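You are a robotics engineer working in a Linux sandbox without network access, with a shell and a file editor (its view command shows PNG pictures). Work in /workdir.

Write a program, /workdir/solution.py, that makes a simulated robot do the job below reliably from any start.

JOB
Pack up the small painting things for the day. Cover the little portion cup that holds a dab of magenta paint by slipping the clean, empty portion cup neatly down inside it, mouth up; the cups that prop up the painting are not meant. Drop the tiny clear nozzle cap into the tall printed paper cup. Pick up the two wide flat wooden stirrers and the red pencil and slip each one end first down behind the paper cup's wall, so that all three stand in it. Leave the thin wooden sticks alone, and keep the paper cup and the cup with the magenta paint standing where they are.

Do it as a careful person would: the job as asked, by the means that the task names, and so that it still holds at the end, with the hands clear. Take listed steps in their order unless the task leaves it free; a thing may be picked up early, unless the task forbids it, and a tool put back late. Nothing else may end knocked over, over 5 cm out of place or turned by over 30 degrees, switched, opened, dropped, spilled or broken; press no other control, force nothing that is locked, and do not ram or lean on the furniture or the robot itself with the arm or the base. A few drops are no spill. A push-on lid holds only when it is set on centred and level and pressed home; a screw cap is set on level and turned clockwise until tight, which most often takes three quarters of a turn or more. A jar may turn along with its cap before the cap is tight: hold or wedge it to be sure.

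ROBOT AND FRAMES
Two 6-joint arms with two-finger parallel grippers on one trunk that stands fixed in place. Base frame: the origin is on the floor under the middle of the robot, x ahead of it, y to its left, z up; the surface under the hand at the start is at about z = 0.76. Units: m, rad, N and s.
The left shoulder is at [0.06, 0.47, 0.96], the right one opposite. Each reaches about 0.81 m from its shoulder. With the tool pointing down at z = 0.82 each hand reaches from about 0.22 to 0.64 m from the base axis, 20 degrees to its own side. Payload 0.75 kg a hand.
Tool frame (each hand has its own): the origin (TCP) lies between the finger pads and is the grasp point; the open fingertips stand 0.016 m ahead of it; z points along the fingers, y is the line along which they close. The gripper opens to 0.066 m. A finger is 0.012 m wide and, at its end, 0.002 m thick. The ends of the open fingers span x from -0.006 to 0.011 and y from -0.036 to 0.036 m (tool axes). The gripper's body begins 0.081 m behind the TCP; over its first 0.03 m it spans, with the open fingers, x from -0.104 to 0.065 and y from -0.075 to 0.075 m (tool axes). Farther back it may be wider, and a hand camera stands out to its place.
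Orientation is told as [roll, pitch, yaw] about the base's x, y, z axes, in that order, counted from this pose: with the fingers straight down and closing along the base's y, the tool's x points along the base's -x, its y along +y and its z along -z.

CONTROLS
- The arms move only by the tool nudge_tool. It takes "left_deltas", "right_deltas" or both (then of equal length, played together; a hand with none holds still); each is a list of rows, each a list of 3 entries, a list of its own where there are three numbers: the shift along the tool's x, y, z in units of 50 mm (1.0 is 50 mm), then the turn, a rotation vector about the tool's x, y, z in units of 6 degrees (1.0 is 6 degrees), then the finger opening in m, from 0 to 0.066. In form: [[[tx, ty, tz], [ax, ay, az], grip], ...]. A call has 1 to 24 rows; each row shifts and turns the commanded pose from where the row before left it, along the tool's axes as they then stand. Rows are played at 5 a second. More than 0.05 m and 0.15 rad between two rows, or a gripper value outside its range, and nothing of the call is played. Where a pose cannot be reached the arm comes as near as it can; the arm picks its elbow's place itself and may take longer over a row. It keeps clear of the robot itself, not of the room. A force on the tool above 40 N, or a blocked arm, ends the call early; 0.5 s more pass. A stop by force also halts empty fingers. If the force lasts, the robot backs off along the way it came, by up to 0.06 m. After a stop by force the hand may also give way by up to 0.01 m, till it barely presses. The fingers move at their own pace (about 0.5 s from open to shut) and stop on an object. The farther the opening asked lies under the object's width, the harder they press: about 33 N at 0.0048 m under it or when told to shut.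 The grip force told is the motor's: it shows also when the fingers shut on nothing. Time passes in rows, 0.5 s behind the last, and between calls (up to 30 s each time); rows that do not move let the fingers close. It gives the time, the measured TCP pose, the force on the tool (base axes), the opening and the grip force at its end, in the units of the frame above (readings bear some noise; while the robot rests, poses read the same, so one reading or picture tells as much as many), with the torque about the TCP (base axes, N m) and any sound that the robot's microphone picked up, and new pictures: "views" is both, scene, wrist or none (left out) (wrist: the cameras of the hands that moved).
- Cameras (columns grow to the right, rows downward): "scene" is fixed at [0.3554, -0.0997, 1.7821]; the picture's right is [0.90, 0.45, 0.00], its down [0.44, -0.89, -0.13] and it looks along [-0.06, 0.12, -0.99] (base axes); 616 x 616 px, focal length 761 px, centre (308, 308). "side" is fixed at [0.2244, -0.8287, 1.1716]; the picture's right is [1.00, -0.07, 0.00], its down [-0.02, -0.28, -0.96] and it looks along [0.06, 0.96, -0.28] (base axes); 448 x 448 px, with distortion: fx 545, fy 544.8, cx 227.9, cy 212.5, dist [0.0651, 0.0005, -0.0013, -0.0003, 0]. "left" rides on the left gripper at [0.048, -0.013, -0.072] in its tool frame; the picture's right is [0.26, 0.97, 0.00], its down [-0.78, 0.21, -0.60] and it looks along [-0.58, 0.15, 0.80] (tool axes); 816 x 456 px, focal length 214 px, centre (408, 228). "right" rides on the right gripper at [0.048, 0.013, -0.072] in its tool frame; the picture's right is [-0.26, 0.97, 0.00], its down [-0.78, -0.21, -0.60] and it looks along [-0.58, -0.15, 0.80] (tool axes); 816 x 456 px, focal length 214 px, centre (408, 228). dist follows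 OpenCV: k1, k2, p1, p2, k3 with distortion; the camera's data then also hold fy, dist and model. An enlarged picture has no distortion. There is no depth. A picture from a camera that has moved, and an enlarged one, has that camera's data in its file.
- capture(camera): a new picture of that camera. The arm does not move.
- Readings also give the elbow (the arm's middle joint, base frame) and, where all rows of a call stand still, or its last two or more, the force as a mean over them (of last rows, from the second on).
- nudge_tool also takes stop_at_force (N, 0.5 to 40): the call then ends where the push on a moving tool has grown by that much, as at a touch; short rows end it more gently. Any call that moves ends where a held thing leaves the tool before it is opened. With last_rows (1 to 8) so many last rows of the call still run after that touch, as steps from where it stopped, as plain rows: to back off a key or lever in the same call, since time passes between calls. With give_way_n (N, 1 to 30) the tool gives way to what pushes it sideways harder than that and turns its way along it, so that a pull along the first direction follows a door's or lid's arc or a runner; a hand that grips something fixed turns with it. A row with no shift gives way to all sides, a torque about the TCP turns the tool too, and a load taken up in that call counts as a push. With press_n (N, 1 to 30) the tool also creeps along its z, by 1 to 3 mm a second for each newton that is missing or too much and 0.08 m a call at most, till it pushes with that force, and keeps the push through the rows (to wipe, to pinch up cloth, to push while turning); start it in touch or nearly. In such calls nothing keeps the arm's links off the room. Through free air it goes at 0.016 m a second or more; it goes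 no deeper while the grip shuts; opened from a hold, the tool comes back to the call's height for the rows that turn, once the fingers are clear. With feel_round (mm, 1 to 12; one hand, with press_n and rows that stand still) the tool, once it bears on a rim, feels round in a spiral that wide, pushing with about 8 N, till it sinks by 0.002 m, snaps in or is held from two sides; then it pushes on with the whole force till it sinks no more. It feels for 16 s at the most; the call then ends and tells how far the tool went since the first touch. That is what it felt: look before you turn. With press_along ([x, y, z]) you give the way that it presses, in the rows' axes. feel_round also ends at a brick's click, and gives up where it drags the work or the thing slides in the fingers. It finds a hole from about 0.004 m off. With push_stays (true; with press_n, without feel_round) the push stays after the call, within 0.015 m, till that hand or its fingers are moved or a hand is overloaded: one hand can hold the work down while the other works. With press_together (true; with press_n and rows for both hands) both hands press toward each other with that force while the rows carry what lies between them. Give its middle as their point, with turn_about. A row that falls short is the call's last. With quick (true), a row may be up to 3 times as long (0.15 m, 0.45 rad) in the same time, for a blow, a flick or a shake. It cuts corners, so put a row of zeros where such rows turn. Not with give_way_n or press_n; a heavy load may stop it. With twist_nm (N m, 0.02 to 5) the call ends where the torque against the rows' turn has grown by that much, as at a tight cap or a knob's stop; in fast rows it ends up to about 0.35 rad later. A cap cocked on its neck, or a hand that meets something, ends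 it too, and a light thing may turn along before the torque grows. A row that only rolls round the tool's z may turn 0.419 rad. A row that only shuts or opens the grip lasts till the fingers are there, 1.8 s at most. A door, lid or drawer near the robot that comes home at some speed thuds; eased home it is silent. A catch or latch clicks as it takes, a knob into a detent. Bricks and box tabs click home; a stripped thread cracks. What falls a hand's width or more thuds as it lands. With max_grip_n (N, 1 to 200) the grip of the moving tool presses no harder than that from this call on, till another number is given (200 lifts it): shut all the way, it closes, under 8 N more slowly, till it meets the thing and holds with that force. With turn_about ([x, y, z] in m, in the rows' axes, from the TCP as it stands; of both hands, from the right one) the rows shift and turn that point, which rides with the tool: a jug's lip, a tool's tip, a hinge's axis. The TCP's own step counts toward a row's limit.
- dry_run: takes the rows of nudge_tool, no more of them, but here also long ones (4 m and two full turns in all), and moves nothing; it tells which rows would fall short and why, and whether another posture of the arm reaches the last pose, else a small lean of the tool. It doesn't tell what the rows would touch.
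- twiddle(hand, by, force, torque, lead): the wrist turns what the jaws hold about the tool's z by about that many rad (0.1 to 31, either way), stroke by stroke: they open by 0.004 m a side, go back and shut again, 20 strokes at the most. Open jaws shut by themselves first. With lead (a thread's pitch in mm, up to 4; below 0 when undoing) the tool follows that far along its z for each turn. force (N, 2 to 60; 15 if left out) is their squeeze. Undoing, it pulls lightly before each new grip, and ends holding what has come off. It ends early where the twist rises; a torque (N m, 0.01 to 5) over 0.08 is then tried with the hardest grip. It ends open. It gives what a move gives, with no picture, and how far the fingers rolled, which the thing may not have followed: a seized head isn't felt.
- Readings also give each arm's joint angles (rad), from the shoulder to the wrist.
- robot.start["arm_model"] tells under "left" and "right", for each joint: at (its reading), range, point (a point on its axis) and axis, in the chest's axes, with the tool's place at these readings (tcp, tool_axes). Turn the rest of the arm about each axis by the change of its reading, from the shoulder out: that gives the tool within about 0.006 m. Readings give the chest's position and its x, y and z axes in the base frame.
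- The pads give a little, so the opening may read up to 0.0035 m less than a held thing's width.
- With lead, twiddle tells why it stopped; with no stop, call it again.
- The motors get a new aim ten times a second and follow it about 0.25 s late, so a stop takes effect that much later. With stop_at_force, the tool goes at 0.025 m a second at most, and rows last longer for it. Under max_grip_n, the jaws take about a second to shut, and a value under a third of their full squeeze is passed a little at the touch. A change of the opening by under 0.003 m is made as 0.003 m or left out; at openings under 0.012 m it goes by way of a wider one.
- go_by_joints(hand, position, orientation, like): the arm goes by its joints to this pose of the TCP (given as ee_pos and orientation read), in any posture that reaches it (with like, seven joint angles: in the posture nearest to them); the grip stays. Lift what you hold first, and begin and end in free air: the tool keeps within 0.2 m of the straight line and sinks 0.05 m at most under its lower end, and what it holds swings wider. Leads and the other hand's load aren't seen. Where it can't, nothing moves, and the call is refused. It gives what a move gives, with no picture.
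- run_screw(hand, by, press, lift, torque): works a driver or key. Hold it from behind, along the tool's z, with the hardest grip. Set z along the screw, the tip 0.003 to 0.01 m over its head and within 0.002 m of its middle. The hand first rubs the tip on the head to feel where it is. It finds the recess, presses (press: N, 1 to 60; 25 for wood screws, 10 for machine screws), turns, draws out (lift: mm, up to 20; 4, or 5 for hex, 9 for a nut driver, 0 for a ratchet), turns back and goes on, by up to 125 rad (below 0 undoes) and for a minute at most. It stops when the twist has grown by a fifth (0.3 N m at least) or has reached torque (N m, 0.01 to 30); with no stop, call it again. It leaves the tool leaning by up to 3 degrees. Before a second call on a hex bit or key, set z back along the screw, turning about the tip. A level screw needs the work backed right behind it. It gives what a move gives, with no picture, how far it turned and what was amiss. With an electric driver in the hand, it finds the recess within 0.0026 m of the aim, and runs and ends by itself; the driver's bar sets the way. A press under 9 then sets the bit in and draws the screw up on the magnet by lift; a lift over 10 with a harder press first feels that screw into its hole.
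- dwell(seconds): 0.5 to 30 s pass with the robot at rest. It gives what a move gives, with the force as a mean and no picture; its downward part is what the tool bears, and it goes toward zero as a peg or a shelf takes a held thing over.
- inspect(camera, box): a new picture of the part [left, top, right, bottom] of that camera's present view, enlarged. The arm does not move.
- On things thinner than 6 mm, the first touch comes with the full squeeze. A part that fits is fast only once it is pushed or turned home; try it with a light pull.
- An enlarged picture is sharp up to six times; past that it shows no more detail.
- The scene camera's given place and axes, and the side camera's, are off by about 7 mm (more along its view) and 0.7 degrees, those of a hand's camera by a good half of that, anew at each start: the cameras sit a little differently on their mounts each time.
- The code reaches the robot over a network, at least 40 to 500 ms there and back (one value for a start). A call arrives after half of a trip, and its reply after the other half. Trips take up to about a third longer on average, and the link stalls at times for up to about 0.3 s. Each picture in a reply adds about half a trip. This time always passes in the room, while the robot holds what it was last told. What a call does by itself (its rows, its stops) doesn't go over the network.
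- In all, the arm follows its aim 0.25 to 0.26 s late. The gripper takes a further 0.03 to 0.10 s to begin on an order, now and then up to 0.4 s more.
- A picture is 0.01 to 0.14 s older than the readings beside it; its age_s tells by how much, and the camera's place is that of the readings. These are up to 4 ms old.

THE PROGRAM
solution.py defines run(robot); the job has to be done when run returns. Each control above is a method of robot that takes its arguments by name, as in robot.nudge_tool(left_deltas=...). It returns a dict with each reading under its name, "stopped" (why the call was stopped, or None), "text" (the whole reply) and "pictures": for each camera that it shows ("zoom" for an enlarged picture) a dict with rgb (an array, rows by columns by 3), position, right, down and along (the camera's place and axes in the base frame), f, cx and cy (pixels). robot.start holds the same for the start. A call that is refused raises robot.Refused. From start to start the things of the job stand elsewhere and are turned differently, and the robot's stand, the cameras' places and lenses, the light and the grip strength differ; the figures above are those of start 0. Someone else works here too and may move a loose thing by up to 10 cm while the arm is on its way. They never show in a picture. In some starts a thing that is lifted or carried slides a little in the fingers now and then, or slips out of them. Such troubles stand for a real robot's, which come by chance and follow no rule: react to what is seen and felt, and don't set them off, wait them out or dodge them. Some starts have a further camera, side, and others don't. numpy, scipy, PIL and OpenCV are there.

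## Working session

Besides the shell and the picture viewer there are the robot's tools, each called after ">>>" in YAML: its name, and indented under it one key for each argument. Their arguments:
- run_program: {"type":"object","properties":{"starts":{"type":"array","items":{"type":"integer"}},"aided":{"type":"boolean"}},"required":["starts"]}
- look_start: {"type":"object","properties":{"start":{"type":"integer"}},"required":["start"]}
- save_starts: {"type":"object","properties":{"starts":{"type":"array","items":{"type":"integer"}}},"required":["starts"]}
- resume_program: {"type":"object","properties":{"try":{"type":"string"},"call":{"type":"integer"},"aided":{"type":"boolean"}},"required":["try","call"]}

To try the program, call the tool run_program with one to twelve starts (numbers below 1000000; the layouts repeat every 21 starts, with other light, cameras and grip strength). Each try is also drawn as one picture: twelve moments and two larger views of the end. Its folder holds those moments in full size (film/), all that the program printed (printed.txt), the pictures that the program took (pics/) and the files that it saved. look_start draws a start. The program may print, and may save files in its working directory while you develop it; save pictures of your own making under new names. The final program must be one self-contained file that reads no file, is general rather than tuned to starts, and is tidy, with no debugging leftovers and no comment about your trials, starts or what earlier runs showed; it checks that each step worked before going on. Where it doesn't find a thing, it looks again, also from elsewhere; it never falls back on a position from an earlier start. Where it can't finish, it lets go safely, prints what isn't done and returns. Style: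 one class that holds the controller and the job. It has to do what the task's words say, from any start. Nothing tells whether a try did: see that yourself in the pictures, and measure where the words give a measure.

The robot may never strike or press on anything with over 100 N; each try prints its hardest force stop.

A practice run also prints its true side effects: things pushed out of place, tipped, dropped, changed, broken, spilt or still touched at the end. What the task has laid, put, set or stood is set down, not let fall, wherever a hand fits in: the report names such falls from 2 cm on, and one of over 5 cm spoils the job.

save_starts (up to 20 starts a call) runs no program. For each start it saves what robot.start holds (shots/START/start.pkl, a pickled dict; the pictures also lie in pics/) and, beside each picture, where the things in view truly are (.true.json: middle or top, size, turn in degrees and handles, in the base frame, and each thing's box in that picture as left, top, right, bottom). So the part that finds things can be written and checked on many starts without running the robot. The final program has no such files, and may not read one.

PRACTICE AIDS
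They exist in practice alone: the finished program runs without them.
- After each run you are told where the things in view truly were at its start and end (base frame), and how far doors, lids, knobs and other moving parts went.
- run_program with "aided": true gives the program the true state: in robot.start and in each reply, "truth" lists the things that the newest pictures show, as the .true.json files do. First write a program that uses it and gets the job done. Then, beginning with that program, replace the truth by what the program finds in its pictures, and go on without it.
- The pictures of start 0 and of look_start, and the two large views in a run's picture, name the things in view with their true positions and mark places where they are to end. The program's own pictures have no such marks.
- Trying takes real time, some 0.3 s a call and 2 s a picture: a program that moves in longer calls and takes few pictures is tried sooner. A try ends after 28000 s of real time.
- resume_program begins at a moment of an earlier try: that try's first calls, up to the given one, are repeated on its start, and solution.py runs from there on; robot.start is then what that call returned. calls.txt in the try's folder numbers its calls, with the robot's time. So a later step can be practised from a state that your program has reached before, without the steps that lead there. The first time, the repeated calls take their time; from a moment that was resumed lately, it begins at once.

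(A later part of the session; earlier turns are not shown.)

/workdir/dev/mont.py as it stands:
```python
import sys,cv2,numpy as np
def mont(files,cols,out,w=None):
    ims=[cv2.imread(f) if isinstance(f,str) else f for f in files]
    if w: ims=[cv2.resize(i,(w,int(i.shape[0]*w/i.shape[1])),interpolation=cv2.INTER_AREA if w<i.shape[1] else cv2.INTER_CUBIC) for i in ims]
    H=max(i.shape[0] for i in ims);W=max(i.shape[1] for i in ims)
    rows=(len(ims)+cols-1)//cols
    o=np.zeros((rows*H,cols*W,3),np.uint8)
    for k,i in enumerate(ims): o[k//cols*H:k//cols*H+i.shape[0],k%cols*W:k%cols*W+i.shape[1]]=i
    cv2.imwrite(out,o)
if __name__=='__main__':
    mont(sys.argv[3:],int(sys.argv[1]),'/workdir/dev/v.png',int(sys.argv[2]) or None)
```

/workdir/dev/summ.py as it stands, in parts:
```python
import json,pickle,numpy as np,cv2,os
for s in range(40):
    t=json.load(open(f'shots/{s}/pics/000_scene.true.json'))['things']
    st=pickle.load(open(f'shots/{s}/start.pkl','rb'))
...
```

```bash
cd /workdir; python3 - <<'E'
import pickle,numpy as np
L=pickle.load(open('runs/004_start0/log.pkl','rb'))
import re
for i,(tag,cmd,r) in enumerate(L):
    if tag in('cal','park','via'):
        ex=[l for l in r['text'].split('\n') if not re.match(r'(left_|right_|time_s|chest|left joints|right joints)',l)]
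        e=[np.round((np.array(r[h+'_ee_pos'])-cmd[h][0])*1e3) for h in('left','right')]
        if ex or max(abs(e[0]).max(),abs(e[1]).max())>20:
            print(i,tag,e,r['stopped'],ex,r['left_joint angles'],r['right_joint angles'])
            n=globals().get('n',0)+1
            if n>7:break
print([k for k in L[20][2]])
E
```

```text
24 cal [array([ 4., 11., -6.]), array([-1., -1.,  1.])] None ['left hand out of reach, approached as far as the arm can: row 4 (row 4: the arm is stretched; short by 0.014 m and 0.087 rad)'] [0.96, 1.012, 0.0, 0.264, 0.086, 2.032, 0.499] [0.241, -0.546, 0.0, 2.105, 0.01, 1.583, 0.243]
31 cal [array([-4., 41., -4.]), array([-2., -2.,  1.])] None ['left hand out of reach, approached as far as the arm can: row 12 (row 12: the arm is stretched; short by 0.012 m and 0.105 rad)'] [0.846, 0.983, 0.0, 0.295, 0.024, 1.803, 0.358] [0.241, -0.548, 0.0, 2.107, 0.012, 1.583, 0.243]
32 cal [array([-57.,  35., -22.]), array([-2., -2.,  1.])] None [] [0.653, 0.302, 0.0, 1.534, 0.045, 1.314, 0.862] [0.241, -0.548, 0.0, 2.107, 0.012, 1.583, 0.243]
34 cal [array([ -2.,  16., -21.]), array([-2., -2.,  1.])] None [] [0.785, 0.593, 0.0, 1.229, 0.625, 1.211, 1.691] [0.241, -0.55, 0.0, 2.107, 0.012, 1.583, 0.243]
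35 cal [array([-22.,   5., -20.]), array([-2., -2.,  1.])] None [] [0.976, 0.445, 0.0, 1.3, 0.035, 1.396, 1.075] [0.241, -0.55, 0.0, 2.107, 0.012, 1.583, 0.243]
36 cal [array([ 7., 33., -5.]), array([-2., -2.,  1.])] None [] [0.803, 0.75, 0.0, 0.852, 0.442, 1.262, 2.107] [0.241, -0.55, 0.0, 2.107, 0.012, 1.583, 0.243]
37 cal [array([-41.,  35., -24.]), array([-2., -2.,  1.])] None [] [0.693, 0.506, 0.0, 1.351, 0.096, 1.295, 1.67] [0.241, -0.55, 0.0, 2.107, 0.012, 1.583, 0.243]
38 cal [array([ -7.,  85., -16.]), array([-2., -2.,  2.])] None ['left hand out of reach, approached as far as the arm can: row 10 (row 10: the arm is stretched; short by 0.007 m and 0.07 rad)'] [0.819, 1.03, 0.0, 0.239, 0.056, 1.861, 0.698] [0.241, -0.55, 0.0, 2.107, 0.012, 1.583, 0.243]
['stopped', 'text', 'time_s', 'left_ee_pos', 'left_orientation', 'left_ft_force', 'left_torque', 'left_width', 'left_gripper_force', 'left_joint angles', 'left_elbow', 'right_ee_pos', 'right_orientation', 'right_ft_force', 'right_torque', 'right_width', 'right_gripper_force', 'right_joint angles', 'right_elbow', "left joints allow a turn about the tool's z of", 'chest position', 'chest axes', 'truth', 'pictures']
```

```bash
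cd /workdir; python3 - <<'E'
import pickle,numpy as np,cv2,sys
sys.path.insert(0,'dev')
from mont import mont
ims=[]
for s in (3,4,14):
    L=pickle.load(open(f'runs/004_start{s}/log.pkl','rb'))
    ims+=[r['pictures']['zoom']['rgb'][...,::-1] for tag,c,r in L if tag=='obj']
mont(ims,4,'dev/v.png',400)
L=pickle.load(open(f'runs/004_start3/log.pkl','rb'))
ims=[r['pictures']['zoom']['rgb'][...,::-1] for tag,c,r in L if tag=='gripzoom']
mont(ims,2,'dev/v2.png')
E
```

```text
(no output)
```

View /workdir/dev/v.png

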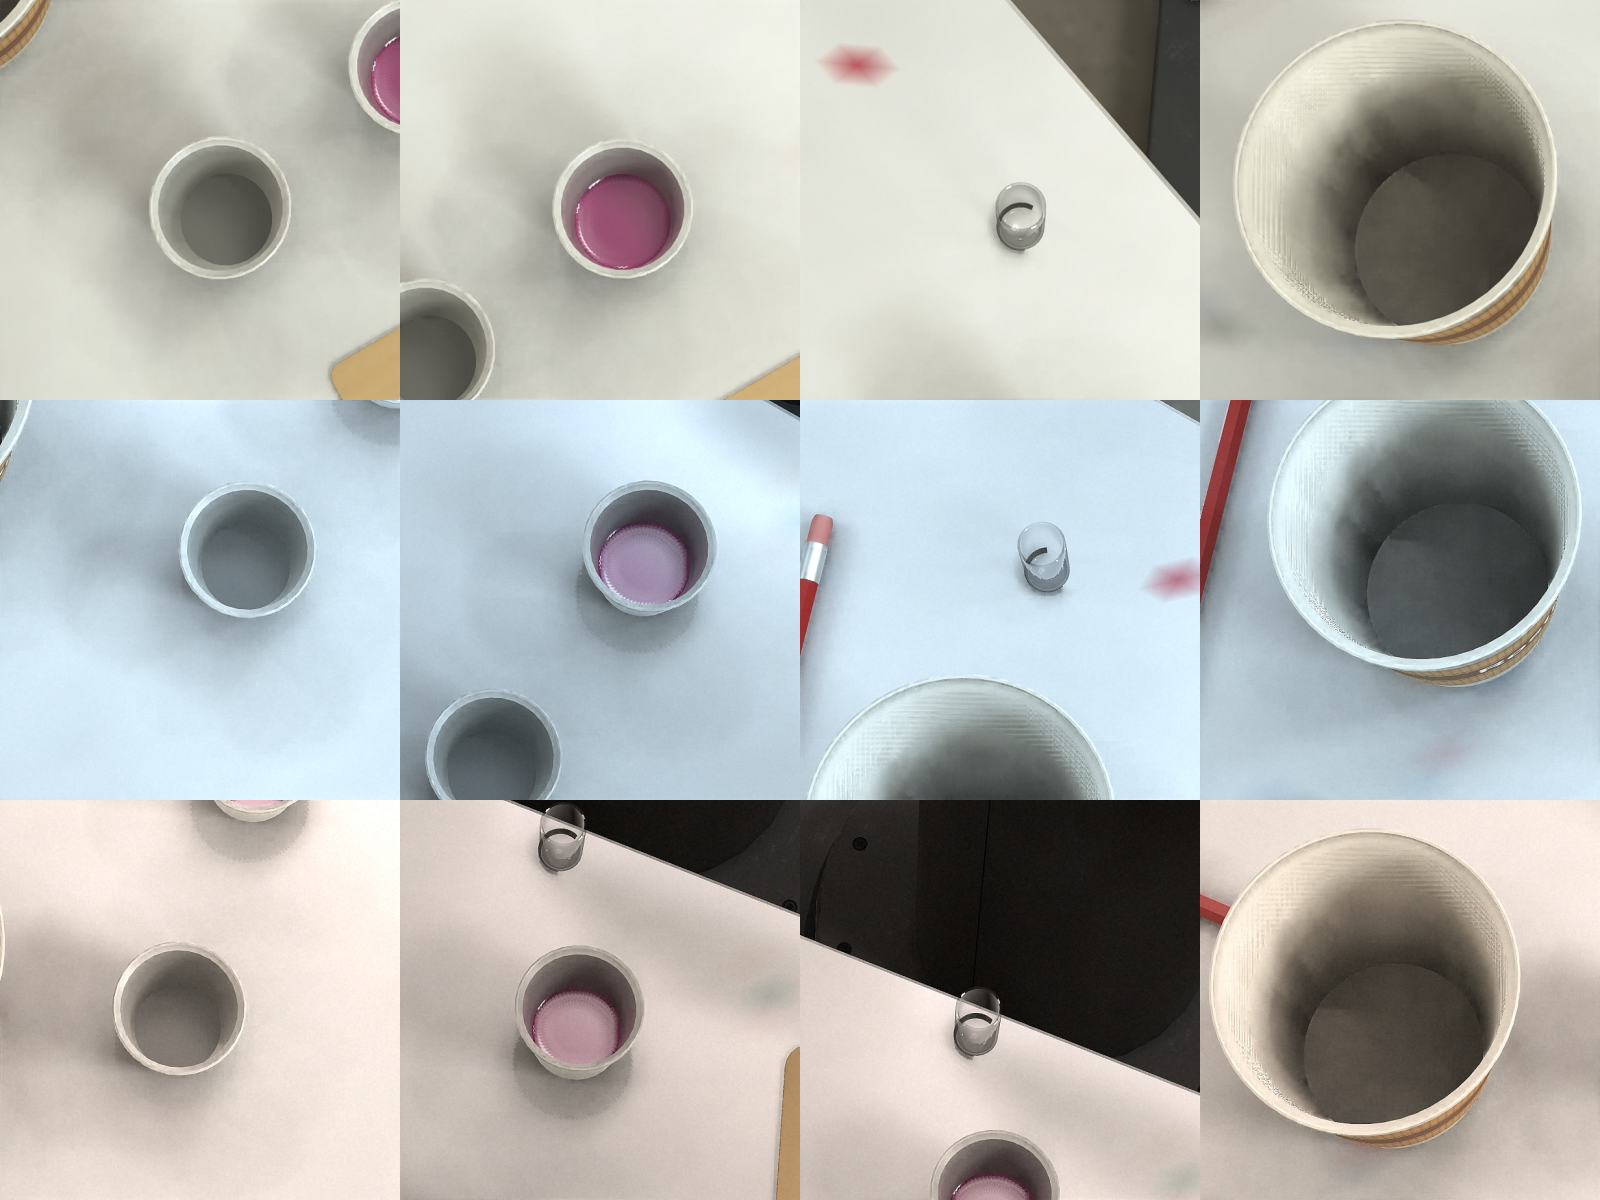

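View /workdir/dev/v2.png

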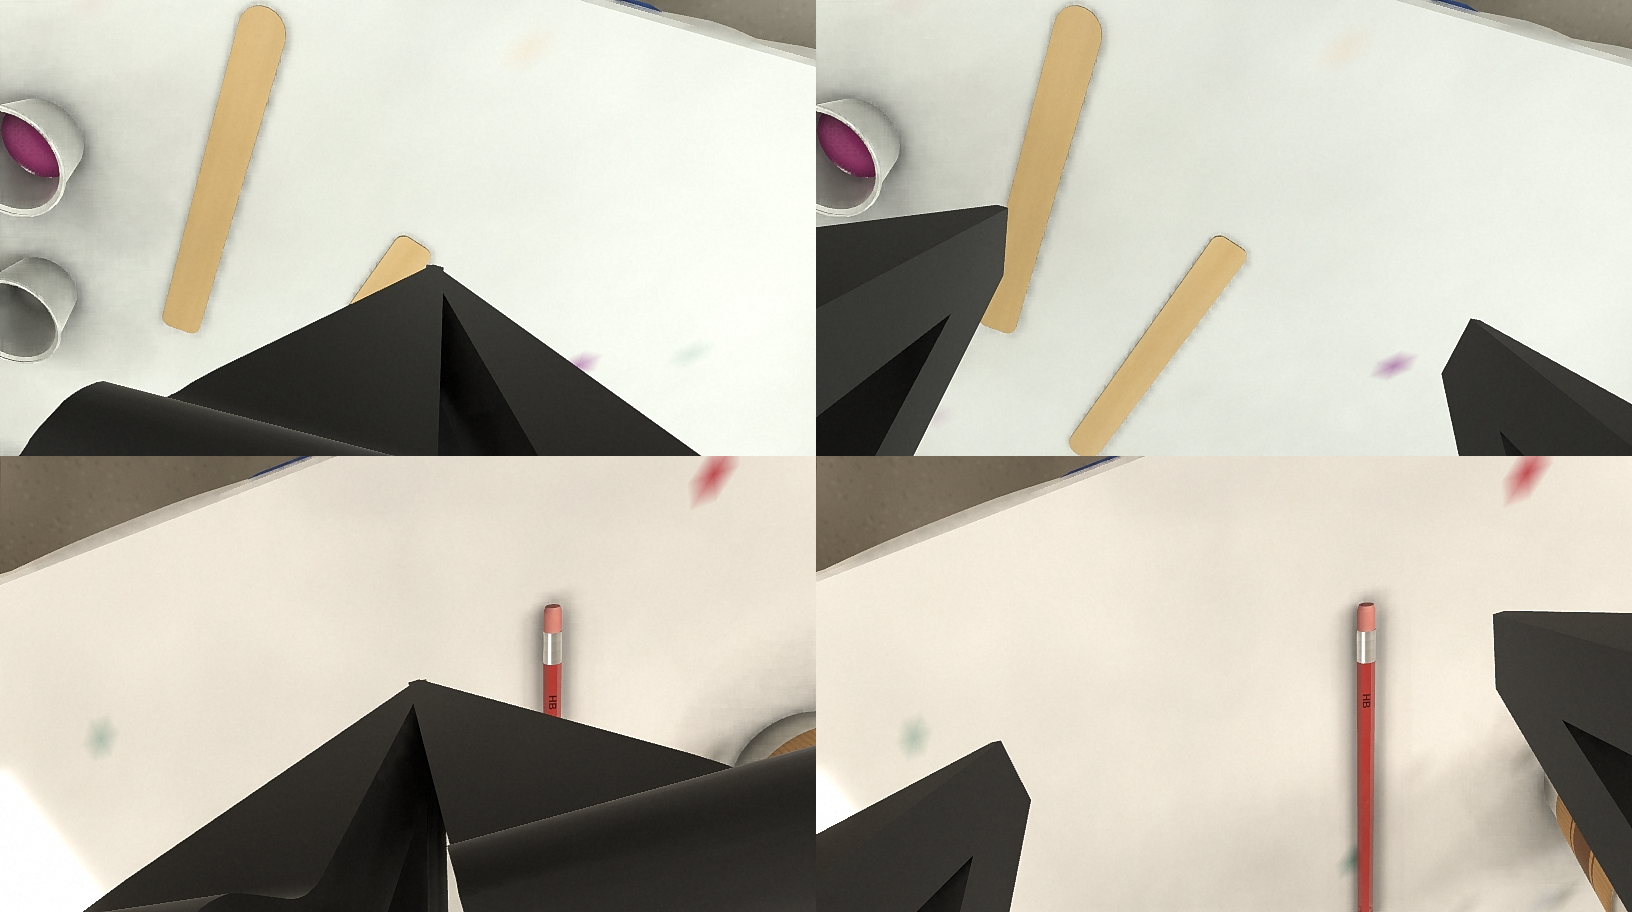

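```bash
cd /workdir; cat > dev/vis0.py <<'E'
import numpy as np, cv2
from scipy.spatial.transform import Rotation as Rot
from scipy.optimize import least_squares
from scipy import ndimage as ndi
TABLE=0.76
def rot(v): return Rot.from_rotvec(v).as_matrix()
def unrot(R): return Rot.from_matrix(R).as_rotvec()
class View:
    def __init__(s,pic):
        s.rgb=pic['rgb']; s.C=np.array(pic['position'],float)
        u,_,vt=np.linalg.svd(np.array([pic['right'],pic['down'],pic['along']],float).T); s.R=u@vt
        s.f=pic['f']; s.c=np.array([pic['cx']-0.5,pic['cy']-0.5])
    def at(s,C,R):
        import copy
        v=copy.copy(s); v.C=C; v.R=R; return v
    def project(s,P):
        q=(np.asarray(P,float)-s.C)@s.R
        return s.c+s.f*q[...,:2]/np.maximum(q[...,2:],1e-4)
    def ray(s,uv):
        q=(np.asarray(uv,float)-s.c)/s.f
        return np.concatenate([q,np.ones_like(q[...,:1])],-1)@s.R.T
    def onto(s,uv,z):
        d=s.ray(uv); return s.C+d*((z-s.C[2])/np.minimum(d[...,2:],-1e-6))
    def flat(s,z,lo,shape,res,img=None):
        img=s.rgb if img is None else img
        i,j=np.mgrid[:shape[0],:shape[1]]
        P=np.stack([lo[0]+i*res,lo[1]+j*res,np.full(i.shape,z)],-1)
        uv=s.project(P).astype(np.float32)
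        h,w=img.shape[:2]
        ok=(uv[...,0]>=0)&(uv[...,0]<=w-1)&(uv[...,1]>=0)&(uv[...,1]<=h-1)
        return cv2.remap(img,uv[...,0],uv[...,1],cv2.INTER_LINEAR,borderMode=cv2.BORDER_REPLICATE),ok
def blur(a,s): return cv2.GaussianBlur(a,(0,0),s)
def cone_mask(view,xy,r0,r1,h,m):
    t=np.linspace(0,2*np.pi,24,endpoint=False); c=np.stack([np.cos(t),np.sin(t)],1)
    P=np.vstack([np.c_[xy+c*r0,np.full(24,TABLE)],np.c_[xy+c*r1,np.full(24,TABLE+h)]])
    if (((P-view.C)@view.R)[:,2]<0.01).all(): return
    uv=np.clip(view.project(P),-5000,5000)
    cv2.fillConvexPoly(m,cv2.convexHull(uv.astype(np.int32)),1)
LO=(0.15,-0.45); RES=0.0015; SH=(400,620)
def finger_mask(rgb):
    g=blur(rgb.astype(np.float32),1).max(2); ref=np.percentile(g,80)
    d=(g<0.5*ref).astype(np.uint8)
    n,lab,st,_=cv2.connectedComponentsWithStats(d)
    big=np.isin(lab,[k for k in range(1,n) if st[k,4]>1500]).astype(np.uint8)
    big=cv2.morphologyEx(big,cv2.MORPH_CLOSE,np.ones((15,15),np.uint8))
    return cv2.dilate(big,np.ones((7,7),np.uint8))
def feature(view,tall,pad,base=None):
    m=(finger_mask(view.rgb) if base is None else base).copy()
    for xy,r0,r1,h in tall: cone_mask(view,xy,r0+pad,r1+pad,h,m)
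    img,ok=view.flat(TABLE+0.001,LO,SH,RES,view.rgb.astype(np.float32))
    mm,_=view.flat(TABLE+0.001,LO,SH,RES,m)
    ok=(ok&(mm==0)).astype(np.float32)
    L=np.log(img+10); L=np.stack([0.5*L.mean(2),L[...,0]-L[...,1],L[...,2]-L[...,1]],-1)
    nb=lambda s: blur(L*ok[...,None],s)/(blur(ok,s)[...,None]+1e-4)
    return ((nb(1.2)-nb(5))*ok[...,None]).astype(np.float32),ok>0
def keypoints(F,ok):
    gx=cv2.Sobel(F,-1,1,0)/8; gy=cv2.Sobel(F,-1,0,1)/8
    a=blur((gx*gx).sum(2),3);b=blur((gx*gy).sum(2),3);c=blur((gy*gy).sum(2),3)
    l=np.sqrt(np.maximum((a+c)/2-np.sqrt((a-c)**2/4+b*b),0))
    good=cv2.erode(ok.astype(np.uint8),np.ones((21,21),np.uint8),borderValue=0)>0
    pk=(l==ndi.maximum_filter(l,15))&good&(l>0.0022)
    return np.argwhere(pk),l[pk]
H=9
def world(ij): 
    ij=np.asarray(ij,float); return np.concatenate([np.array(LO)+ij*RES,np.full(ij.shape[:-1]+(1,),TABLE+0.001)],-1)
def scoremaps(Fm,kp,F,ok,W):
    Fp=cv2.copyMakeBorder(F,W+H,W+H,W+H,W+H,cv2.BORDER_CONSTANT,value=0)
    okp=cv2.copyMakeBorder(cv2.blur(ok.astype(np.float32),(2*H-3,2*H-3)),W,W,W,W,cv2.BORDER_CONSTANT,value=0)>0.97
    S=[]
    for i,j in kp:
        T=Fm[i-H:i+H+1,j-H:j+H+1]; A=Fp[i:i+2*W+2*H+1,j:j+2*W+2*H+1]
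        cc=cv2.matchTemplate(A,T,cv2.TM_CCORR); e=cv2.boxFilter((A*A).sum(2),-1,(2*H+1,2*H+1),normalize=False)[H:-H,H:-H]; t=(T*T).sum()
        s=cc/np.sqrt(t*np.maximum(e,0.2*t))*np.minimum(1,(5*t/np.maximum(e,1e-9))**0.5)
        S.append(s*okp[i:i+2*W+1,j:j+2*W+1])
    return np.array(S)
def peak(s):
    i,j=np.unravel_index(s.argmax(),s.shape)
    if not(0<i<s.shape[0]-1 and 0<j<s.shape[1]-1) or s[i-1:i+2,j-1:j+2].min()<=0: return None
    g=np.array([s[i+1,j]-s[i-1,j],s[i,j+1]-s[i,j-1]])/2
    xy=(s[i+1,j+1]+s[i-1,j-1]-s[i+1,j-1]-s[i-1,j+1])/4
    Hs=np.array([[s[i+1,j]+s[i-1,j]-2*s[i,j],xy],[xy,s[i,j+1]+s[i,j-1]-2*s[i,j]]])
    if np.linalg.det(Hs)<=0: return None
    return np.array([i,j])-np.clip(np.linalg.solve(Hs,g),-1,1),s[i,j]
def register(view,Fm,kp,tall,wide=True,sp=0.01,sr=0.08):
    base=finger_mask(view.rgb); P=world(kp); v=view
    if wide:
        W=45
        F,ok=feature(v,tall,0.012,base); S=scoremaps(Fm,kp,F,ok,W)
        S=ndi.maximum_filter(np.maximum(S-0.4,0)**2,(1,9,9)); S=ndi.uniform_filter(S,(1,5,5))
        g=np.radians(np.arange(-8,8.1,1)); G=np.stack(np.meshgrid(g,g,g),-1).reshape(-1,3)
        d=np.einsum('kj,gji->gki',P-v.C,rot(G))
        Q=v.C+d*((TABLE-v.C[2])/np.minimum(d[...,2:],-1e-3))
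        ij=np.round((Q-P)[...,:2]/RES).astype(int)+W; ins=((ij>=0)&(ij<=2*W)).all(-1); ij=np.clip(ij,0,2*W)
        sc=(S[np.arange(len(kp)),ij[...,0],ij[...,1]]*ins).sum(1)
        v=v.at(v.C,rot(G[sc.argmax()])@v.R)
    for W in(9,5,3):
        F,ok=feature(v,tall,0.005,base); S=scoremaps(Fm,kp,F,ok,W)
        idx=[];uv=[]
        for k,s in enumerate(S):
            p=peak(s)
            if p and p[1]>0.7: idx.append(k); uv.append(v.project(world(kp[k]+p[0]-W)))
        if len(idx)<3: return None
        uv=np.array(uv); Pk=P[idx]
        sig=np.hypot(0.4,0.0005*v.f/((Pk-v.C)@v.R[:,2]))[:,None]
        def res(x): return np.r_[((view.at(view.C+x[:3],rot(x[3:])@view.R).project(Pk)-uv)/sig).ravel(),x[:3]/sp,x[3:]/sr]
        o=least_squares(res,np.r_[v.C-view.C,unrot(v.R@view.R.T)],loss='cauchy',f_scale=2,x_scale=0.01)
        v=view.at(view.C+o.x[:3],rot(o.x[3:])@view.R)
    e=np.linalg.norm(o.fun[:-6].reshape(-1,2),axis=1)
    return v,o.x,np.linalg.inv(o.jac.T@o.jac),e,idx,uv
E
cat > dev/t1.py <<'E'
import sys,pickle,time; sys.path.insert(0,'/workdir/dev')
from vis0 import *
from mont import mont
np.set_printoptions(precision=2,suppress=True,linewidth=200)
s=int(sys.argv[1])
L=pickle.load(open(f'/workdir/runs/004_start{s}/log.pkl','rb'))
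r=[r for t,c,r in L if t=='scene'][0]; sc=View(r['pictures']['scene']); T=r['truth']
# true scene pose from the boxes of the stirrers, pencil and cups
img=sc.rgb.astype(np.float32); Lg=np.log(img+10)
P=[];U=[]
for t in T:
    if t['name'] in('wide stirrer','clean portion cup','paper cup','pencil') and 'box' in t:
        b=np.array(t['box'],float); c=np.array(t['centre']); 
        if t['name']=='paper cup': continue
        if t['name']=='clean portion cup': c[2]=0.793
        P.append(c);U.append((b[:2]+b[2:])/2-0.5)
P=np.array(P);U=np.array(U)
o=least_squares(lambda x:np.r_[(sc.at(sc.C+x[:3],rot(x[3:])@sc.R).project(P)-U).ravel()/0.6,x[:3]/0.005,x[3:]/0.008],np.zeros(6))
print('scene',o.x*1e3,o.fun)
sc=sc.at(sc.C+o.x[:3],rot(o.x[3:])@sc.R)
dims={'paper cup':(0.03,0.045,0.112),'clean portion cup':(0.015,0.021,0.035),'nozzle cap':(0.008,0.008,0.029)}
tall=[(np.array(t['centre'][:2]),)+dims[t['name']] for t in T if t['name'] in dims]
Fm,ok=feature(sc,tall,0.004); kp,l=keypoints(Fm,ok); print(len(kp))
vis=np.clip(128+Fm*600,0,255).astype(np.uint8).copy()
for i,j in kp: cv2.circle(vis,(int(j),int(i)),9,(0,0,255),1)
out=[];ims=[vis]
for tag,c,r in L:
    if tag in('cal','grip'):
        h=list(r['pictures'])[0]; v=View(r['pictures'][h]); t0=time.time()
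        q=register(v,Fm,kp,tall)
        if q is None: print('none'); continue
        v2,x,cov,e,idx,uv=q
        out.append((h,r[h+'_joint angles'],r[h+'_ee_pos'],r[h+'_orientation'],r[h+'_ft_force'],v.C,v.R,x,cov,len(e),(e<3).sum(),c[h]))
        if len(sys.argv)>2: print(h[0],np.array(r[h+'_joint angles'])[[0,1,3,4,5,6]],'d',x[:3]*1e3,'r',np.degrees(x[3:]),'sd',np.sqrt(np.diag(cov))[[2,3]]*[1e3,57],len(e),(e<3).sum(),np.round(np.median(e),1))
        if len(out) in(6,9,36):
            F,_=feature(v2,tall,0.005); vv=np.clip(128+F*600,0,255).astype(np.uint8).copy()
            for k in idx: cv2.circle(vv,(int(kp[k][1]),int(kp[k][0])),9,(0,0,255),1)
            ims.append(vv)
print(time.time()-t0)
mont(ims,2,'/workdir/dev/v.png')
pickle.dump((out,L[0][2]['arm_model']),open(f'/workdir/dev/cal{s}.pkl','wb'))
E
python3 dev/t1.py 0 v
```

```text
Traceback (most recent call last):
  File "/workdir/dev/t1.py", line 18, in <module>
    o=least_squares(lambda x:np.r_[(sc.at(sc.C+x[:3],rot(x[3:])@sc.R).project(P)-U).ravel()/0.6,x[:3]/0.005,x[3:]/0.008],np.zeros(6))
  File "/workdir/dev/t1.py", line 18, in <lambda>
    o=least_squares(lambda x:np.r_[(sc.at(sc.C+x[:3],rot(x[3:])@sc.R).project(P)-U).ravel()/0.6,x[:3]/0.005,x[3:]/0.008],np.zeros(6))
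                                    ~~~~~~~~~~~~~~~~~~~~~~~~~~~~~~~~~~~~~~~~~^^^
  File "/workdir/dev/vis0.py", line 17, in project
    q=(np.asarray(P,float)-s.C)@s.R
       ~~~~~~~~~~~~~~~~~~~^~~~
ValueError: operands could not be broadcast together with shapes (0,) (3,) 
```

View /workdir/dev/v.png

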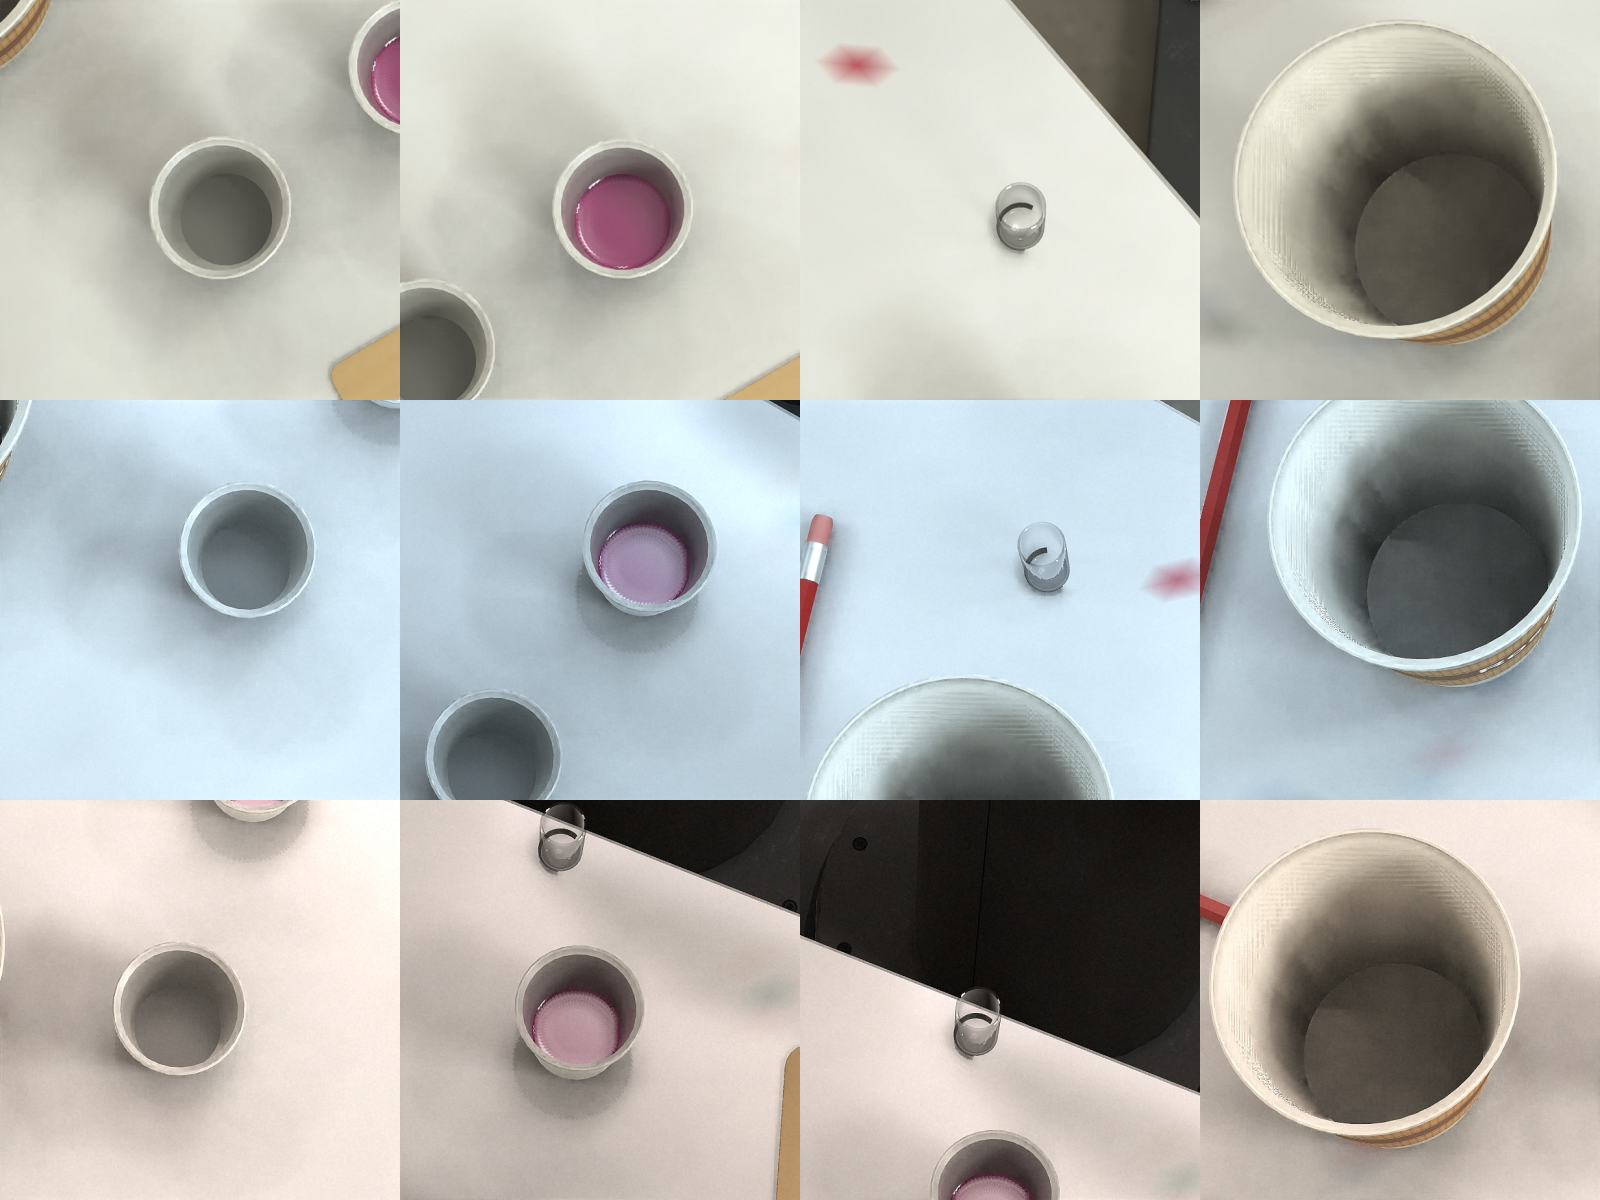

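```bash
cd /workdir; python3 - <<'E'
import pickle
L=pickle.load(open('runs/004_start0/log.pkl','rb'))
r=[r for t,c,r in L if t=='scene'][0]; print(r['truth'][:2], len(r['truth']))
E
sed -i "s/if t\['name'\] in('wide stirrer','clean portion cup','paper cup','pencil') and 'box' in t:/if t['name'] in('wide stirrer','clean portion cup','paper cup','pencil') and 'scene' in t.get('boxes',{}):/; s/np.array(t\['box'\],float)/np.array(t['boxes']['scene'],float)/" dev/t1.py
```

```text
[{'name': 'clean portion cup', 'centre': [0.395, 0.032, 0.777], 'size': [0.042, 0.04, 0.035], 'yaw': 85.0, 'tilt': 0, 'foot_top_z': [0.76, 0.795]}, {'name': 'clean portion cup', 'centre': [0.289, 0.059, 0.777], 'size': [0.042, 0.04, 0.035], 'yaw': -141.0, 'tilt': 0, 'foot_top_z': [0.76, 0.795]}] 8
```

```bash
cd /workdir; python3 - <<'E'
s=open('dev/t1.py').read()
s=s.replace("for t in T:\n    if t['name'] in('wide stirrer','clean portion cup','paper cup','pencil') and 'scene' in t.get('boxes',{}):","import json\nfor t in json.load(open(f'/workdir/shots/{s}/pics/000_scene.true.json'))['things']:\n    if t['name'] in('wide stirrer','clean portion cup','paper cup','pencil','nozzle cap') and 'box' in t:").replace("t['boxes']['scene']","t['box']")
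s=s.replace("        P.append(c)","        if np.linalg.norm(b[2:]-b[:2])<sc.f*t['size'][0]/1.1: continue\n        P.append(c)")
open('dev/t1.py','w').write(s)
E
python3 dev/t1.py 0 v
```

```text
scene [-0.43  2.13 -7.28  0.98 -0.35  6.68] [-0.52  0.03  0.05 -0.46  0.   -0.51 -0.25  1.22  0.72 -0.27 -0.09  0.43 -1.46  0.12 -0.04  0.84]
41
l [0.73 0.16 1.62 0.01 1.35 0.73] d [ 0.85 -1.4   1.12] r [ 0.18 -0.19  2.6 ] sd [1.37 0.56] 11 11 0.4
l [0.73 0.16 1.62 0.01 1.35 0.73] d [ 1.79 -1.64  1.72] r [ 0.21 -0.01  2.64] sd [1.21 0.46] 14 12 0.6
l [0.73 0.17 1.62 0.01 1.35 0.73] d [-3.09  1.37  0.74] r [-0.46 -0.82  2.67] sd [1.05 0.46] 9 9 0.6
l [0.73 0.17 1.62 0.01 1.35 0.73] d [-4.24 -2.27  0.54] r [ 0.22 -1.05  2.52] sd [0.88 0.34] 12 12 0.7
l [0.69 0.34 1.55 0.01 1.25 1.85] d [-0.5  -1.6   1.62] r [0.71 0.15 2.49] sd [0.97 0.44] 11 8 0.9
l [0.87 0.87 0.51 0.18 1.98 0.69] d [-0.13 -0.75  2.46] r [ 0.63 -0.34  2.56] sd [0.5  0.15] 10 10 0.7
l [0.83 0.58 1.18 0.17 1.82 0.39] d [2.66 4.18 5.77] r [-0.22 -0.06  2.36] sd [1.02 0.3 ] 12 10 1.7
l [0.93 0.59 1.12 0.   1.43 0.68] d [ 0.04 -0.68  1.66] r [-0.13 -0.41  2.43] sd [0.66 0.1 ] 8 8 0.3
l [0.96 1.01 0.26 0.09 2.03 0.5 ] d [ 2.24 -0.64  4.04] r [0.09 0.05 2.55] sd [0.71 0.1 ] 17 15 0.5
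l [0.55 0.52 1.22 0.06 1.46 0.71] d [0.22 3.27 2.01] r [-0.29 -0.11  2.29] sd [0.78 0.39] 10 10 0.3
l [ 0.78  0.14  1.83 -0.02  1.14 -0.14] d [ 1.78 -1.52  3.01] r [-0.42  0.34  2.41] sd [0.79 0.13] 13 13 0.4
l [ 0.76  0.39  1.4  -0.08  1.32  1.93] d [ 0.76 -1.47  1.24] r [0.63 0.18 2.41] sd [1.04 0.39] 13 12 1.0
l [0.7  0.76 0.93 0.43 1.61 1.11] d [ 1.17 -1.45  0.54] r [1.32 0.67 2.17] sd [1.11 0.29] 11 9 0.4
l [ 0.9   0.85  0.54 -0.02  1.7   1.  ] d [0.46 0.22 2.88] r [-0.27 -0.2   2.71] sd [3.64 1.33] 4 4 0.4
l [0.6  0.43 1.52 0.4  1.22 1.34] d [-0.34 -0.44  1.77] r [0.81 0.77 2.14] sd [0.7  0.35] 16 13 0.5
l [0.85 0.98 0.29 0.02 1.8  0.36] d [-1.05 -0.03  1.4 ] r [-0.44 -0.35  2.56] sd [0.6  0.14] 9 9 0.3
l [0.65 0.3  1.53 0.04 1.31 0.86] d [1.52 1.43 3.09] r [-0.09  0.18  2.38] sd [0.95 0.11] 14 14 0.4
l [0.85 0.95 0.48 0.51 1.61 1.76] d [-1.93  1.3   2.08] r [0.71 0.61 2.03] sd [0.43 0.09] 18 17 0.3
l [0.79 0.59 1.23 0.62 1.21 1.69] d [-1.47  0.13  2.5 ] r [0.65 1.14 1.84] sd [0.49 0.14] 14 11 0.7
l [0.98 0.45 1.3  0.04 1.4  1.07] d [0.71 1.01 2.91] r [-0.19 -0.08  2.32] sd [0.73 0.11] 17 15 1.0
l [0.8  0.75 0.85 0.44 1.26 2.11] d [-1.24 -0.96  1.94] r [0.53 1.16 2.04] sd [0.32 0.09] 19 18 0.6
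l [0.69 0.51 1.35 0.1  1.29 1.67] d [-1.36  1.06  2.27] r [ 0.12 -0.06  2.52] sd [0.81 0.38] 12 10 0.4
l [0.82 1.03 0.24 0.06 1.86 0.7 ] d [-0.69  1.91  3.53] r [-0.46 -0.21  2.44] sd [1.71 0.63] 8 7 0.3
l [0.91 0.71 0.94 0.17 1.62 0.8 ] d [ 2.05 -1.36  2.35] r [0.52 0.19 2.44] sd [0.35 0.1 ] 13 12 0.8
l [0.98 1.08 0.24 0.29 2.04 0.8 ] d [ 1.27 -0.34  3.32] r [ 0.56 -0.09  2.36] sd [0.55 0.09] 14 13 0.3
l [0.98 0.23 1.7  0.05 1.2  1.52] d [ 1.87 -0.65  5.  ] r [0.2  0.49 2.33] sd [1.86 0.42] 14 13 0.7
r [0.73 0.16 1.63 0.01 1.35 0.73] d [0.94 2.68 3.23] r [ 1.71 -0.97 -2.27] sd [0.95 0.14] 14 14 0.5
r [0.73 0.16 1.63 0.01 1.35 0.73] d [2.04 2.5  3.94] r [ 1.77 -0.8  -2.28] sd [0.83 0.08] 16 15 0.5
r [0.73 0.16 1.62 0.01 1.35 0.73] d [1.05 2.55 3.3 ] r [ 1.82 -0.95 -2.33] sd [0.78 0.09] 12 12 0.3
r [0.73 0.17 1.62 0.01 1.35 0.73] d [1.57 1.18 2.82] r [ 1.96 -0.8  -2.31] sd [0.77 0.24] 11 11 0.7
r [0.74 0.71 0.79 0.01 1.64 1.15] d [0.82 4.55 1.39] r [ 1.03 -1.11 -2.11] sd [1.98 0.51] 13 12 0.5
r [0.84 0.99 0.24 0.05 1.91 1.41] d [2.98 2.15 6.62] r [ 1.86 -0.67 -1.88] sd [1.03 0.25] 10 10 0.4
r [ 0.95  0.55  1.16 -0.04  1.45  0.33] d [-2.99  4.56  1.4 ] r [ 2.2  -0.96 -2.17] sd [0.71 0.24] 9 9 0.9
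r [ 0.82  0.55  1.13 -0.03  1.46  0.82] d [1.12 3.13 3.18] r [ 1.92 -0.78 -2.12] sd [0.46 0.1 ] 16 15 0.6
r [0.54 0.55 1.15 0.13 1.6  0.77] d [2.27 2.8  1.83] r [ 0.82 -1.32 -2.41] sd [1.35 0.7 ] 12 12 0.5
r [0.88 0.83 0.72 0.09 1.61 1.33] d [1.48 0.49 4.24] r [ 1.72 -0.42 -2.22] sd [0.67 0.09] 11 11 0.3
r [ 0.77  0.44  1.29 -0.02  1.44 -0.06] d [-0.09  4.83  2.33] r [ 2.03 -0.74 -2.16] sd [0.91 0.12] 10 9 0.4
r [ 0.68  0.92  0.49 -0.23  2.03 -0.59] d [-0.85  3.44 -1.66] r [ 1.9  -1.44 -1.45] sd [0.75 0.13] 13 13 0.3
r [ 0.7   1.05  0.26 -0.14  2.13 -0.17] d [0.77 2.64 1.07] r [ 2.08 -1.36 -1.62] sd [1.62 0.86] 9 9 0.4
r [ 0.7   1.05  0.3  -0.14  2.1  -0.2 ] d [-3.64  2.41 -0.05] r [ 1.94 -2.02 -1.72] sd [1.69 0.86] 8 8 0.8
r [ 0.7   1.05  0.27 -0.14  2.12 -0.19] d [5.24 6.87 1.01] r [ 1.18 -0.34 -2.16] sd [1.32 0.33] 9 9 0.9
r [ 0.7   1.05  0.26 -0.14  2.14 -0.18] d [ 3.33  3.44 -1.52] r [ 1.47 -0.27 -1.71] sd [1.61 0.84] 8 8 0.2
r [ 0.7   1.07  0.27 -0.14  2.12 -0.24] d [-1.82  2.56  0.1 ] r [ 1.97 -1.75 -1.75] sd [0.56 0.7 ] 9 9 0.4
r [ 0.7   1.06  0.29 -0.14  2.11 -0.22] d [-2.02  3.94 -1.94] r [ 1.59 -1.62 -1.77] sd [1.45 0.82] 8 8 0.3
r [ 0.99  0.74  0.84 -0.2   1.81 -1.07] d [-8.15  3.68 -0.08] r [ 2.27 -1.23 -1.64] sd [0.69 0.19] 16 16 0.8
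r [ 0.81  0.56  1.22 -0.08  1.52 -0.55] d [-3.15  5.09  0.69] r [ 2.01 -1.02 -2.06] sd [0.57 0.07] 20 20 0.3
r [ 0.67  0.6   1.02 -0.16  2.05 -0.16] d [-1.37  3.3  -2.66] r [ 1.3  -2.02 -1.53] sd [1.08 0.63] 13 12 0.4
r [ 0.83  0.43  1.3  -0.01  1.64  0.74] d [0.96 2.4  1.9 ] r [ 1.72 -1.03 -2.09] sd [0.51 0.15] 17 16 0.6
r [ 0.92  0.68  0.89 -0.07  1.7  -0.71] d [-4.95  4.67  0.47] r [ 2.14 -0.86 -1.92] sd [0.63 0.1 ] 21 21 0.6
r [ 0.71  0.75  0.84 -0.02  1.65 -1.32] d [-4.2   3.79  2.12] r [ 1.91 -0.82 -2.06] sd [0.81 0.12] 17 17 0.5
r [ 0.77  0.5   1.29 -0.07  1.56  0.39] d [0.85 3.56 1.49] r [ 1.85 -1.14 -2.12] sd [1.29 0.46] 13 13 0.4
r [ 0.8   0.5   1.21 -0.08  1.57 -0.82] d [-3.34  4.14  0.42] r [ 2.11 -0.93 -1.98] sd [0.63 0.09] 24 23 0.4
0.7262232303619385
```

```bash
cd /workdir; for s in 3 4 14; do python3 dev/t1.py $s | tr '\n' ' ' | cut -c1-300; echo; done; cat > dev/t2.py <<'E'
import sys,pickle; sys.path.insert(0,'/workdir/dev')
from vis0 import *
np.set_printoptions(precision=2,suppress=True,linewidth=200)
J=[0,1,3,4,5,6]
def fk(m,q):
    R=np.eye(3);t=np.array([0,0,0.96]);ax=[];pt=[]
    for j in J:
        a=np.array(m['axis'][j]);a/=np.linalg.norm(a);p=np.array(m['point'][j])
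        ax.append(R@a);pt.append(R@p+t)
        r=rot(a*(q[j]-m['at'][j])); t=t+R@(p-r@p); R=R@r
    return R@m['tcp']+t,R@np.array(m['tool_axes']).T,np.array(ax),np.array(pt)
for s in(0,3,4,14):
    out,am=pickle.load(open(f'/workdir/dev/cal{s}.pkl','rb'))
    for mode in(0,1,2):
        A=[];b=[];info=[];tips=[]
        for h,q,p,o,F,C,Rc,x,cov,n,ni,cmd in out:
            if ni<7: continue
            pt_,Rt,ax,pt=fk(am[h],q)
            Jc=np.vstack([np.cross(ax,C-pt).T,ax.T])
            g=np.array([0,0,-1.])
            com=[(pt[1]+pt[2])/2,(pt[2]+pt[4])/2,pt[5]];ms=[0.8,0.7,0.75]
            tau=np.array([sum(ms[k]*9.8*np.cross(com[k]-pt[j],g)@ax[j] for k in range(3) if j<=[1,3,5][k]) for j in range(6)])
            Jt=np.vstack([np.cross(ax,pt_-pt).T,ax.T])
            lag=np.linalg.lstsq(Jt,np.r_[cmd[0]-pt_,unrot(cmd[1]@Rt.T)],rcond=None)[0]
            M=np.block([[Rt,np.zeros((3,3))],[np.zeros((3,3)),Rt]])
            blk=np.hstack([Jc,M,Jc*tau*(mode>0),Jc*np.tanh(tau/0.1)*(mode>1)])
            row=np.zeros((6,48+4)); k=0 if h=='left' else 24; row[:,k:k+24]=blk
            d=C-[0.4,0,0.76]
            row[0,48]=row[1,49]=1; row[:3,50]=np.cross([0,0,1],d); row[5,50]=1; row[:3,51]=d
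            W=np.linalg.cholesky(np.linalg.inv(cov)).T
            A.append(W@row);b.append(W@x);info.append((h,row,x,pt_-C))
        pr=np.r_[np.tile(np.r_[[0.03]*6,[0.003]*3,[0.005]*3,[0.005]*6,[0.005]*6],2),0.003,0.003,0.004,0.004]
        A=np.array(A);b=np.array(b)
        o=least_squares(lambda z:np.r_[(A@(z*pr)-b).ravel(),z],np.zeros(52),loss='soft_l1',f_scale=2); z=o.x*pr
        e=np.array([np.r_[(x-row@z)[:3]+np.cross((x-row@z)[3:],arm),(x-row@z)[3:]] for h,row,x,arm in info])
        print(s,mode,'chi',np.round(np.sqrt(np.mean((A@z-b)**2)),2),np.round(np.median(abs(A@z-b))*1.48,2),'tip mm',1.48e3*np.median(abs(e[:,:3]),0),'deg',1.48*57.3*np.median(abs(e[:,3:]),0))
        if mode==1:
            for k in(0,24): print('   off',np.degrees(z[k:k+6]),'cam',z[k+6:k+9]*1e3,np.degrees(z[k+9:k+12]),'flex',np.degrees(z[k+12:k+18]))
            print('   map',z[48:]*1e3)
E
python3 dev/t2.py
```

```text
scene [ 2.58 -2.7   2.48 -3.57  1.05  1.03] [-1.34  0.37 -0.83  0.68 -0.64  0.28  0.24  0.6   1.68 -1.52  0.85 -0.5   0.52 -0.54  0.5  -0.45  0.13  0.13] 34 0.44377684593200684 

scene [  3.84  -0.38  -5.07  -6.25 -14.26  -2.6 ] [ 0.8   0.78  0.06  0.33 -0.21  1.74  0.59 -0.66 -0.99 -0.06 -0.37 -2.01  0.77 -0.08 -1.01 -0.78 -1.78 -0.32] 59 0.6037368774414062 

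scene [-0.99  1.18  6.46  5.03  7.23  3.07] [-0.41  0.72 -0.3  -1.18 -0.02  0.28  0.33  0.56  0.45 -0.49 -0.2   0.24  1.29  0.63  0.9   0.38] 87 0.8604533672332764 

0 0 chi 1.61 1.12 tip mm [1.25 0.86 0.87] deg [0.22 0.27 0.09]
0 1 chi 1.55 1.1 tip mm [1.21 0.92 0.8 ] deg [0.22 0.29 0.08]
   off [-0.21 -0.18 -0.17 -0.02  0.44  2.28] cam [-1.26  2.96  0.9 ] [ 0.11 -0.27 -0.08] flex [ 0.   -0.   -0.04 -0.14 -0.25  0.  ]
   off [ 0.05 -0.18 -0.89  0.89 -1.61  2.04] cam [-3.   -0.11 -1.72] [ 0.09 -0.17  0.03] flex [ 0.    0.01  0.26  0.45 -0.31  0.  ]
   map [-3.   -2.7  -1.39  1.25]
0 2 chi 1.54 1.08 tip mm [1.27 0.88 0.83] deg [0.21 0.28 0.09]
3 0 chi 2.63 1.65 tip mm [2.87 1.38 1.04] deg [0.19 0.64 0.13]
3 1 chi 2.45 1.5 tip mm [2.39 1.31 1.08] deg [0.21 0.55 0.13]
   off [-0.21  1.48 -0.82  0.83  0.02 -1.89] cam [ 1.53  1.05 -3.89] [0.4  0.11 0.02] flex [ 0.   -0.13 -0.03 -0.26 -1.04 -0.  ]
   off [-1.33 -1.32  0.33  3.41  0.32  1.49] cam [-3.91 -4.22  3.99] [0.02 0.43 0.05] flex [-0.    0.06  0.07  0.49  0.45 -0.  ]
   map [-1.54 -0.03  4.87 -2.05]
3 2 chi 2.44 1.5 tip mm [2.38 1.31 1.12] deg [0.2  0.53 0.14]
4 0 chi 3.45 1.11 tip mm [1.37 0.63 0.83] deg [0.19 0.3  0.08]
4 1 chi 3.33 1.14 tip mm [1.44 0.73 0.77] deg [0.19 0.29 0.09]
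   off [ 0.31  1.02  0.4  -1.24  2.1   0.87] cam [ 1.03  0.86 -0.32] [ 0.44 -0.32 -0.04] flex [-0.   -0.   -0.59 -0.33  0.35 -0.  ]
   off [-0.48  0.24 -0.19  0.8   0.24 -1.19] cam [ 6.04  0.02 -4.69] [-0.18 -0.05 -0.04] flex [ 0.    0.01  0.07 -0.17 -0.22 -0.  ]
   map [-0.54 -0.5  -3.19  3.97]
4 2 chi 3.2 1.12 tip mm [1.44 0.72 0.74] deg [0.16 0.28 0.08]
14 0 chi 3.58 1.37 tip mm [1.41 0.97 0.99] deg [0.22 0.27 0.07]
14 1 chi 3.51 1.29 tip mm [1.41 0.96 0.84] deg [0.22 0.31 0.07]
   off [-0.32 -0.03 -0.02  2.02 -0.16  1.75] cam [-3.67 -7.68  0.88] [ 0.21  0.13 -0.01] flex [ 0.   -0.04  0.02 -0.04  0.23 -0.  ]
   off [-0.2   0.52  0.68 -0.69  1.87 -0.2 ] cam [ 1.72 -0.02  4.13] [-0.14 -0.48 -0.01] flex [-0.   -0.02 -0.52  0.11  1.    0.  ]
   map [ 0.02  2.28 11.04 -5.28]
14 2 chi 3.47 1.31 tip mm [1.35 1.02 0.88] deg [0.21 0.31 0.06]
```

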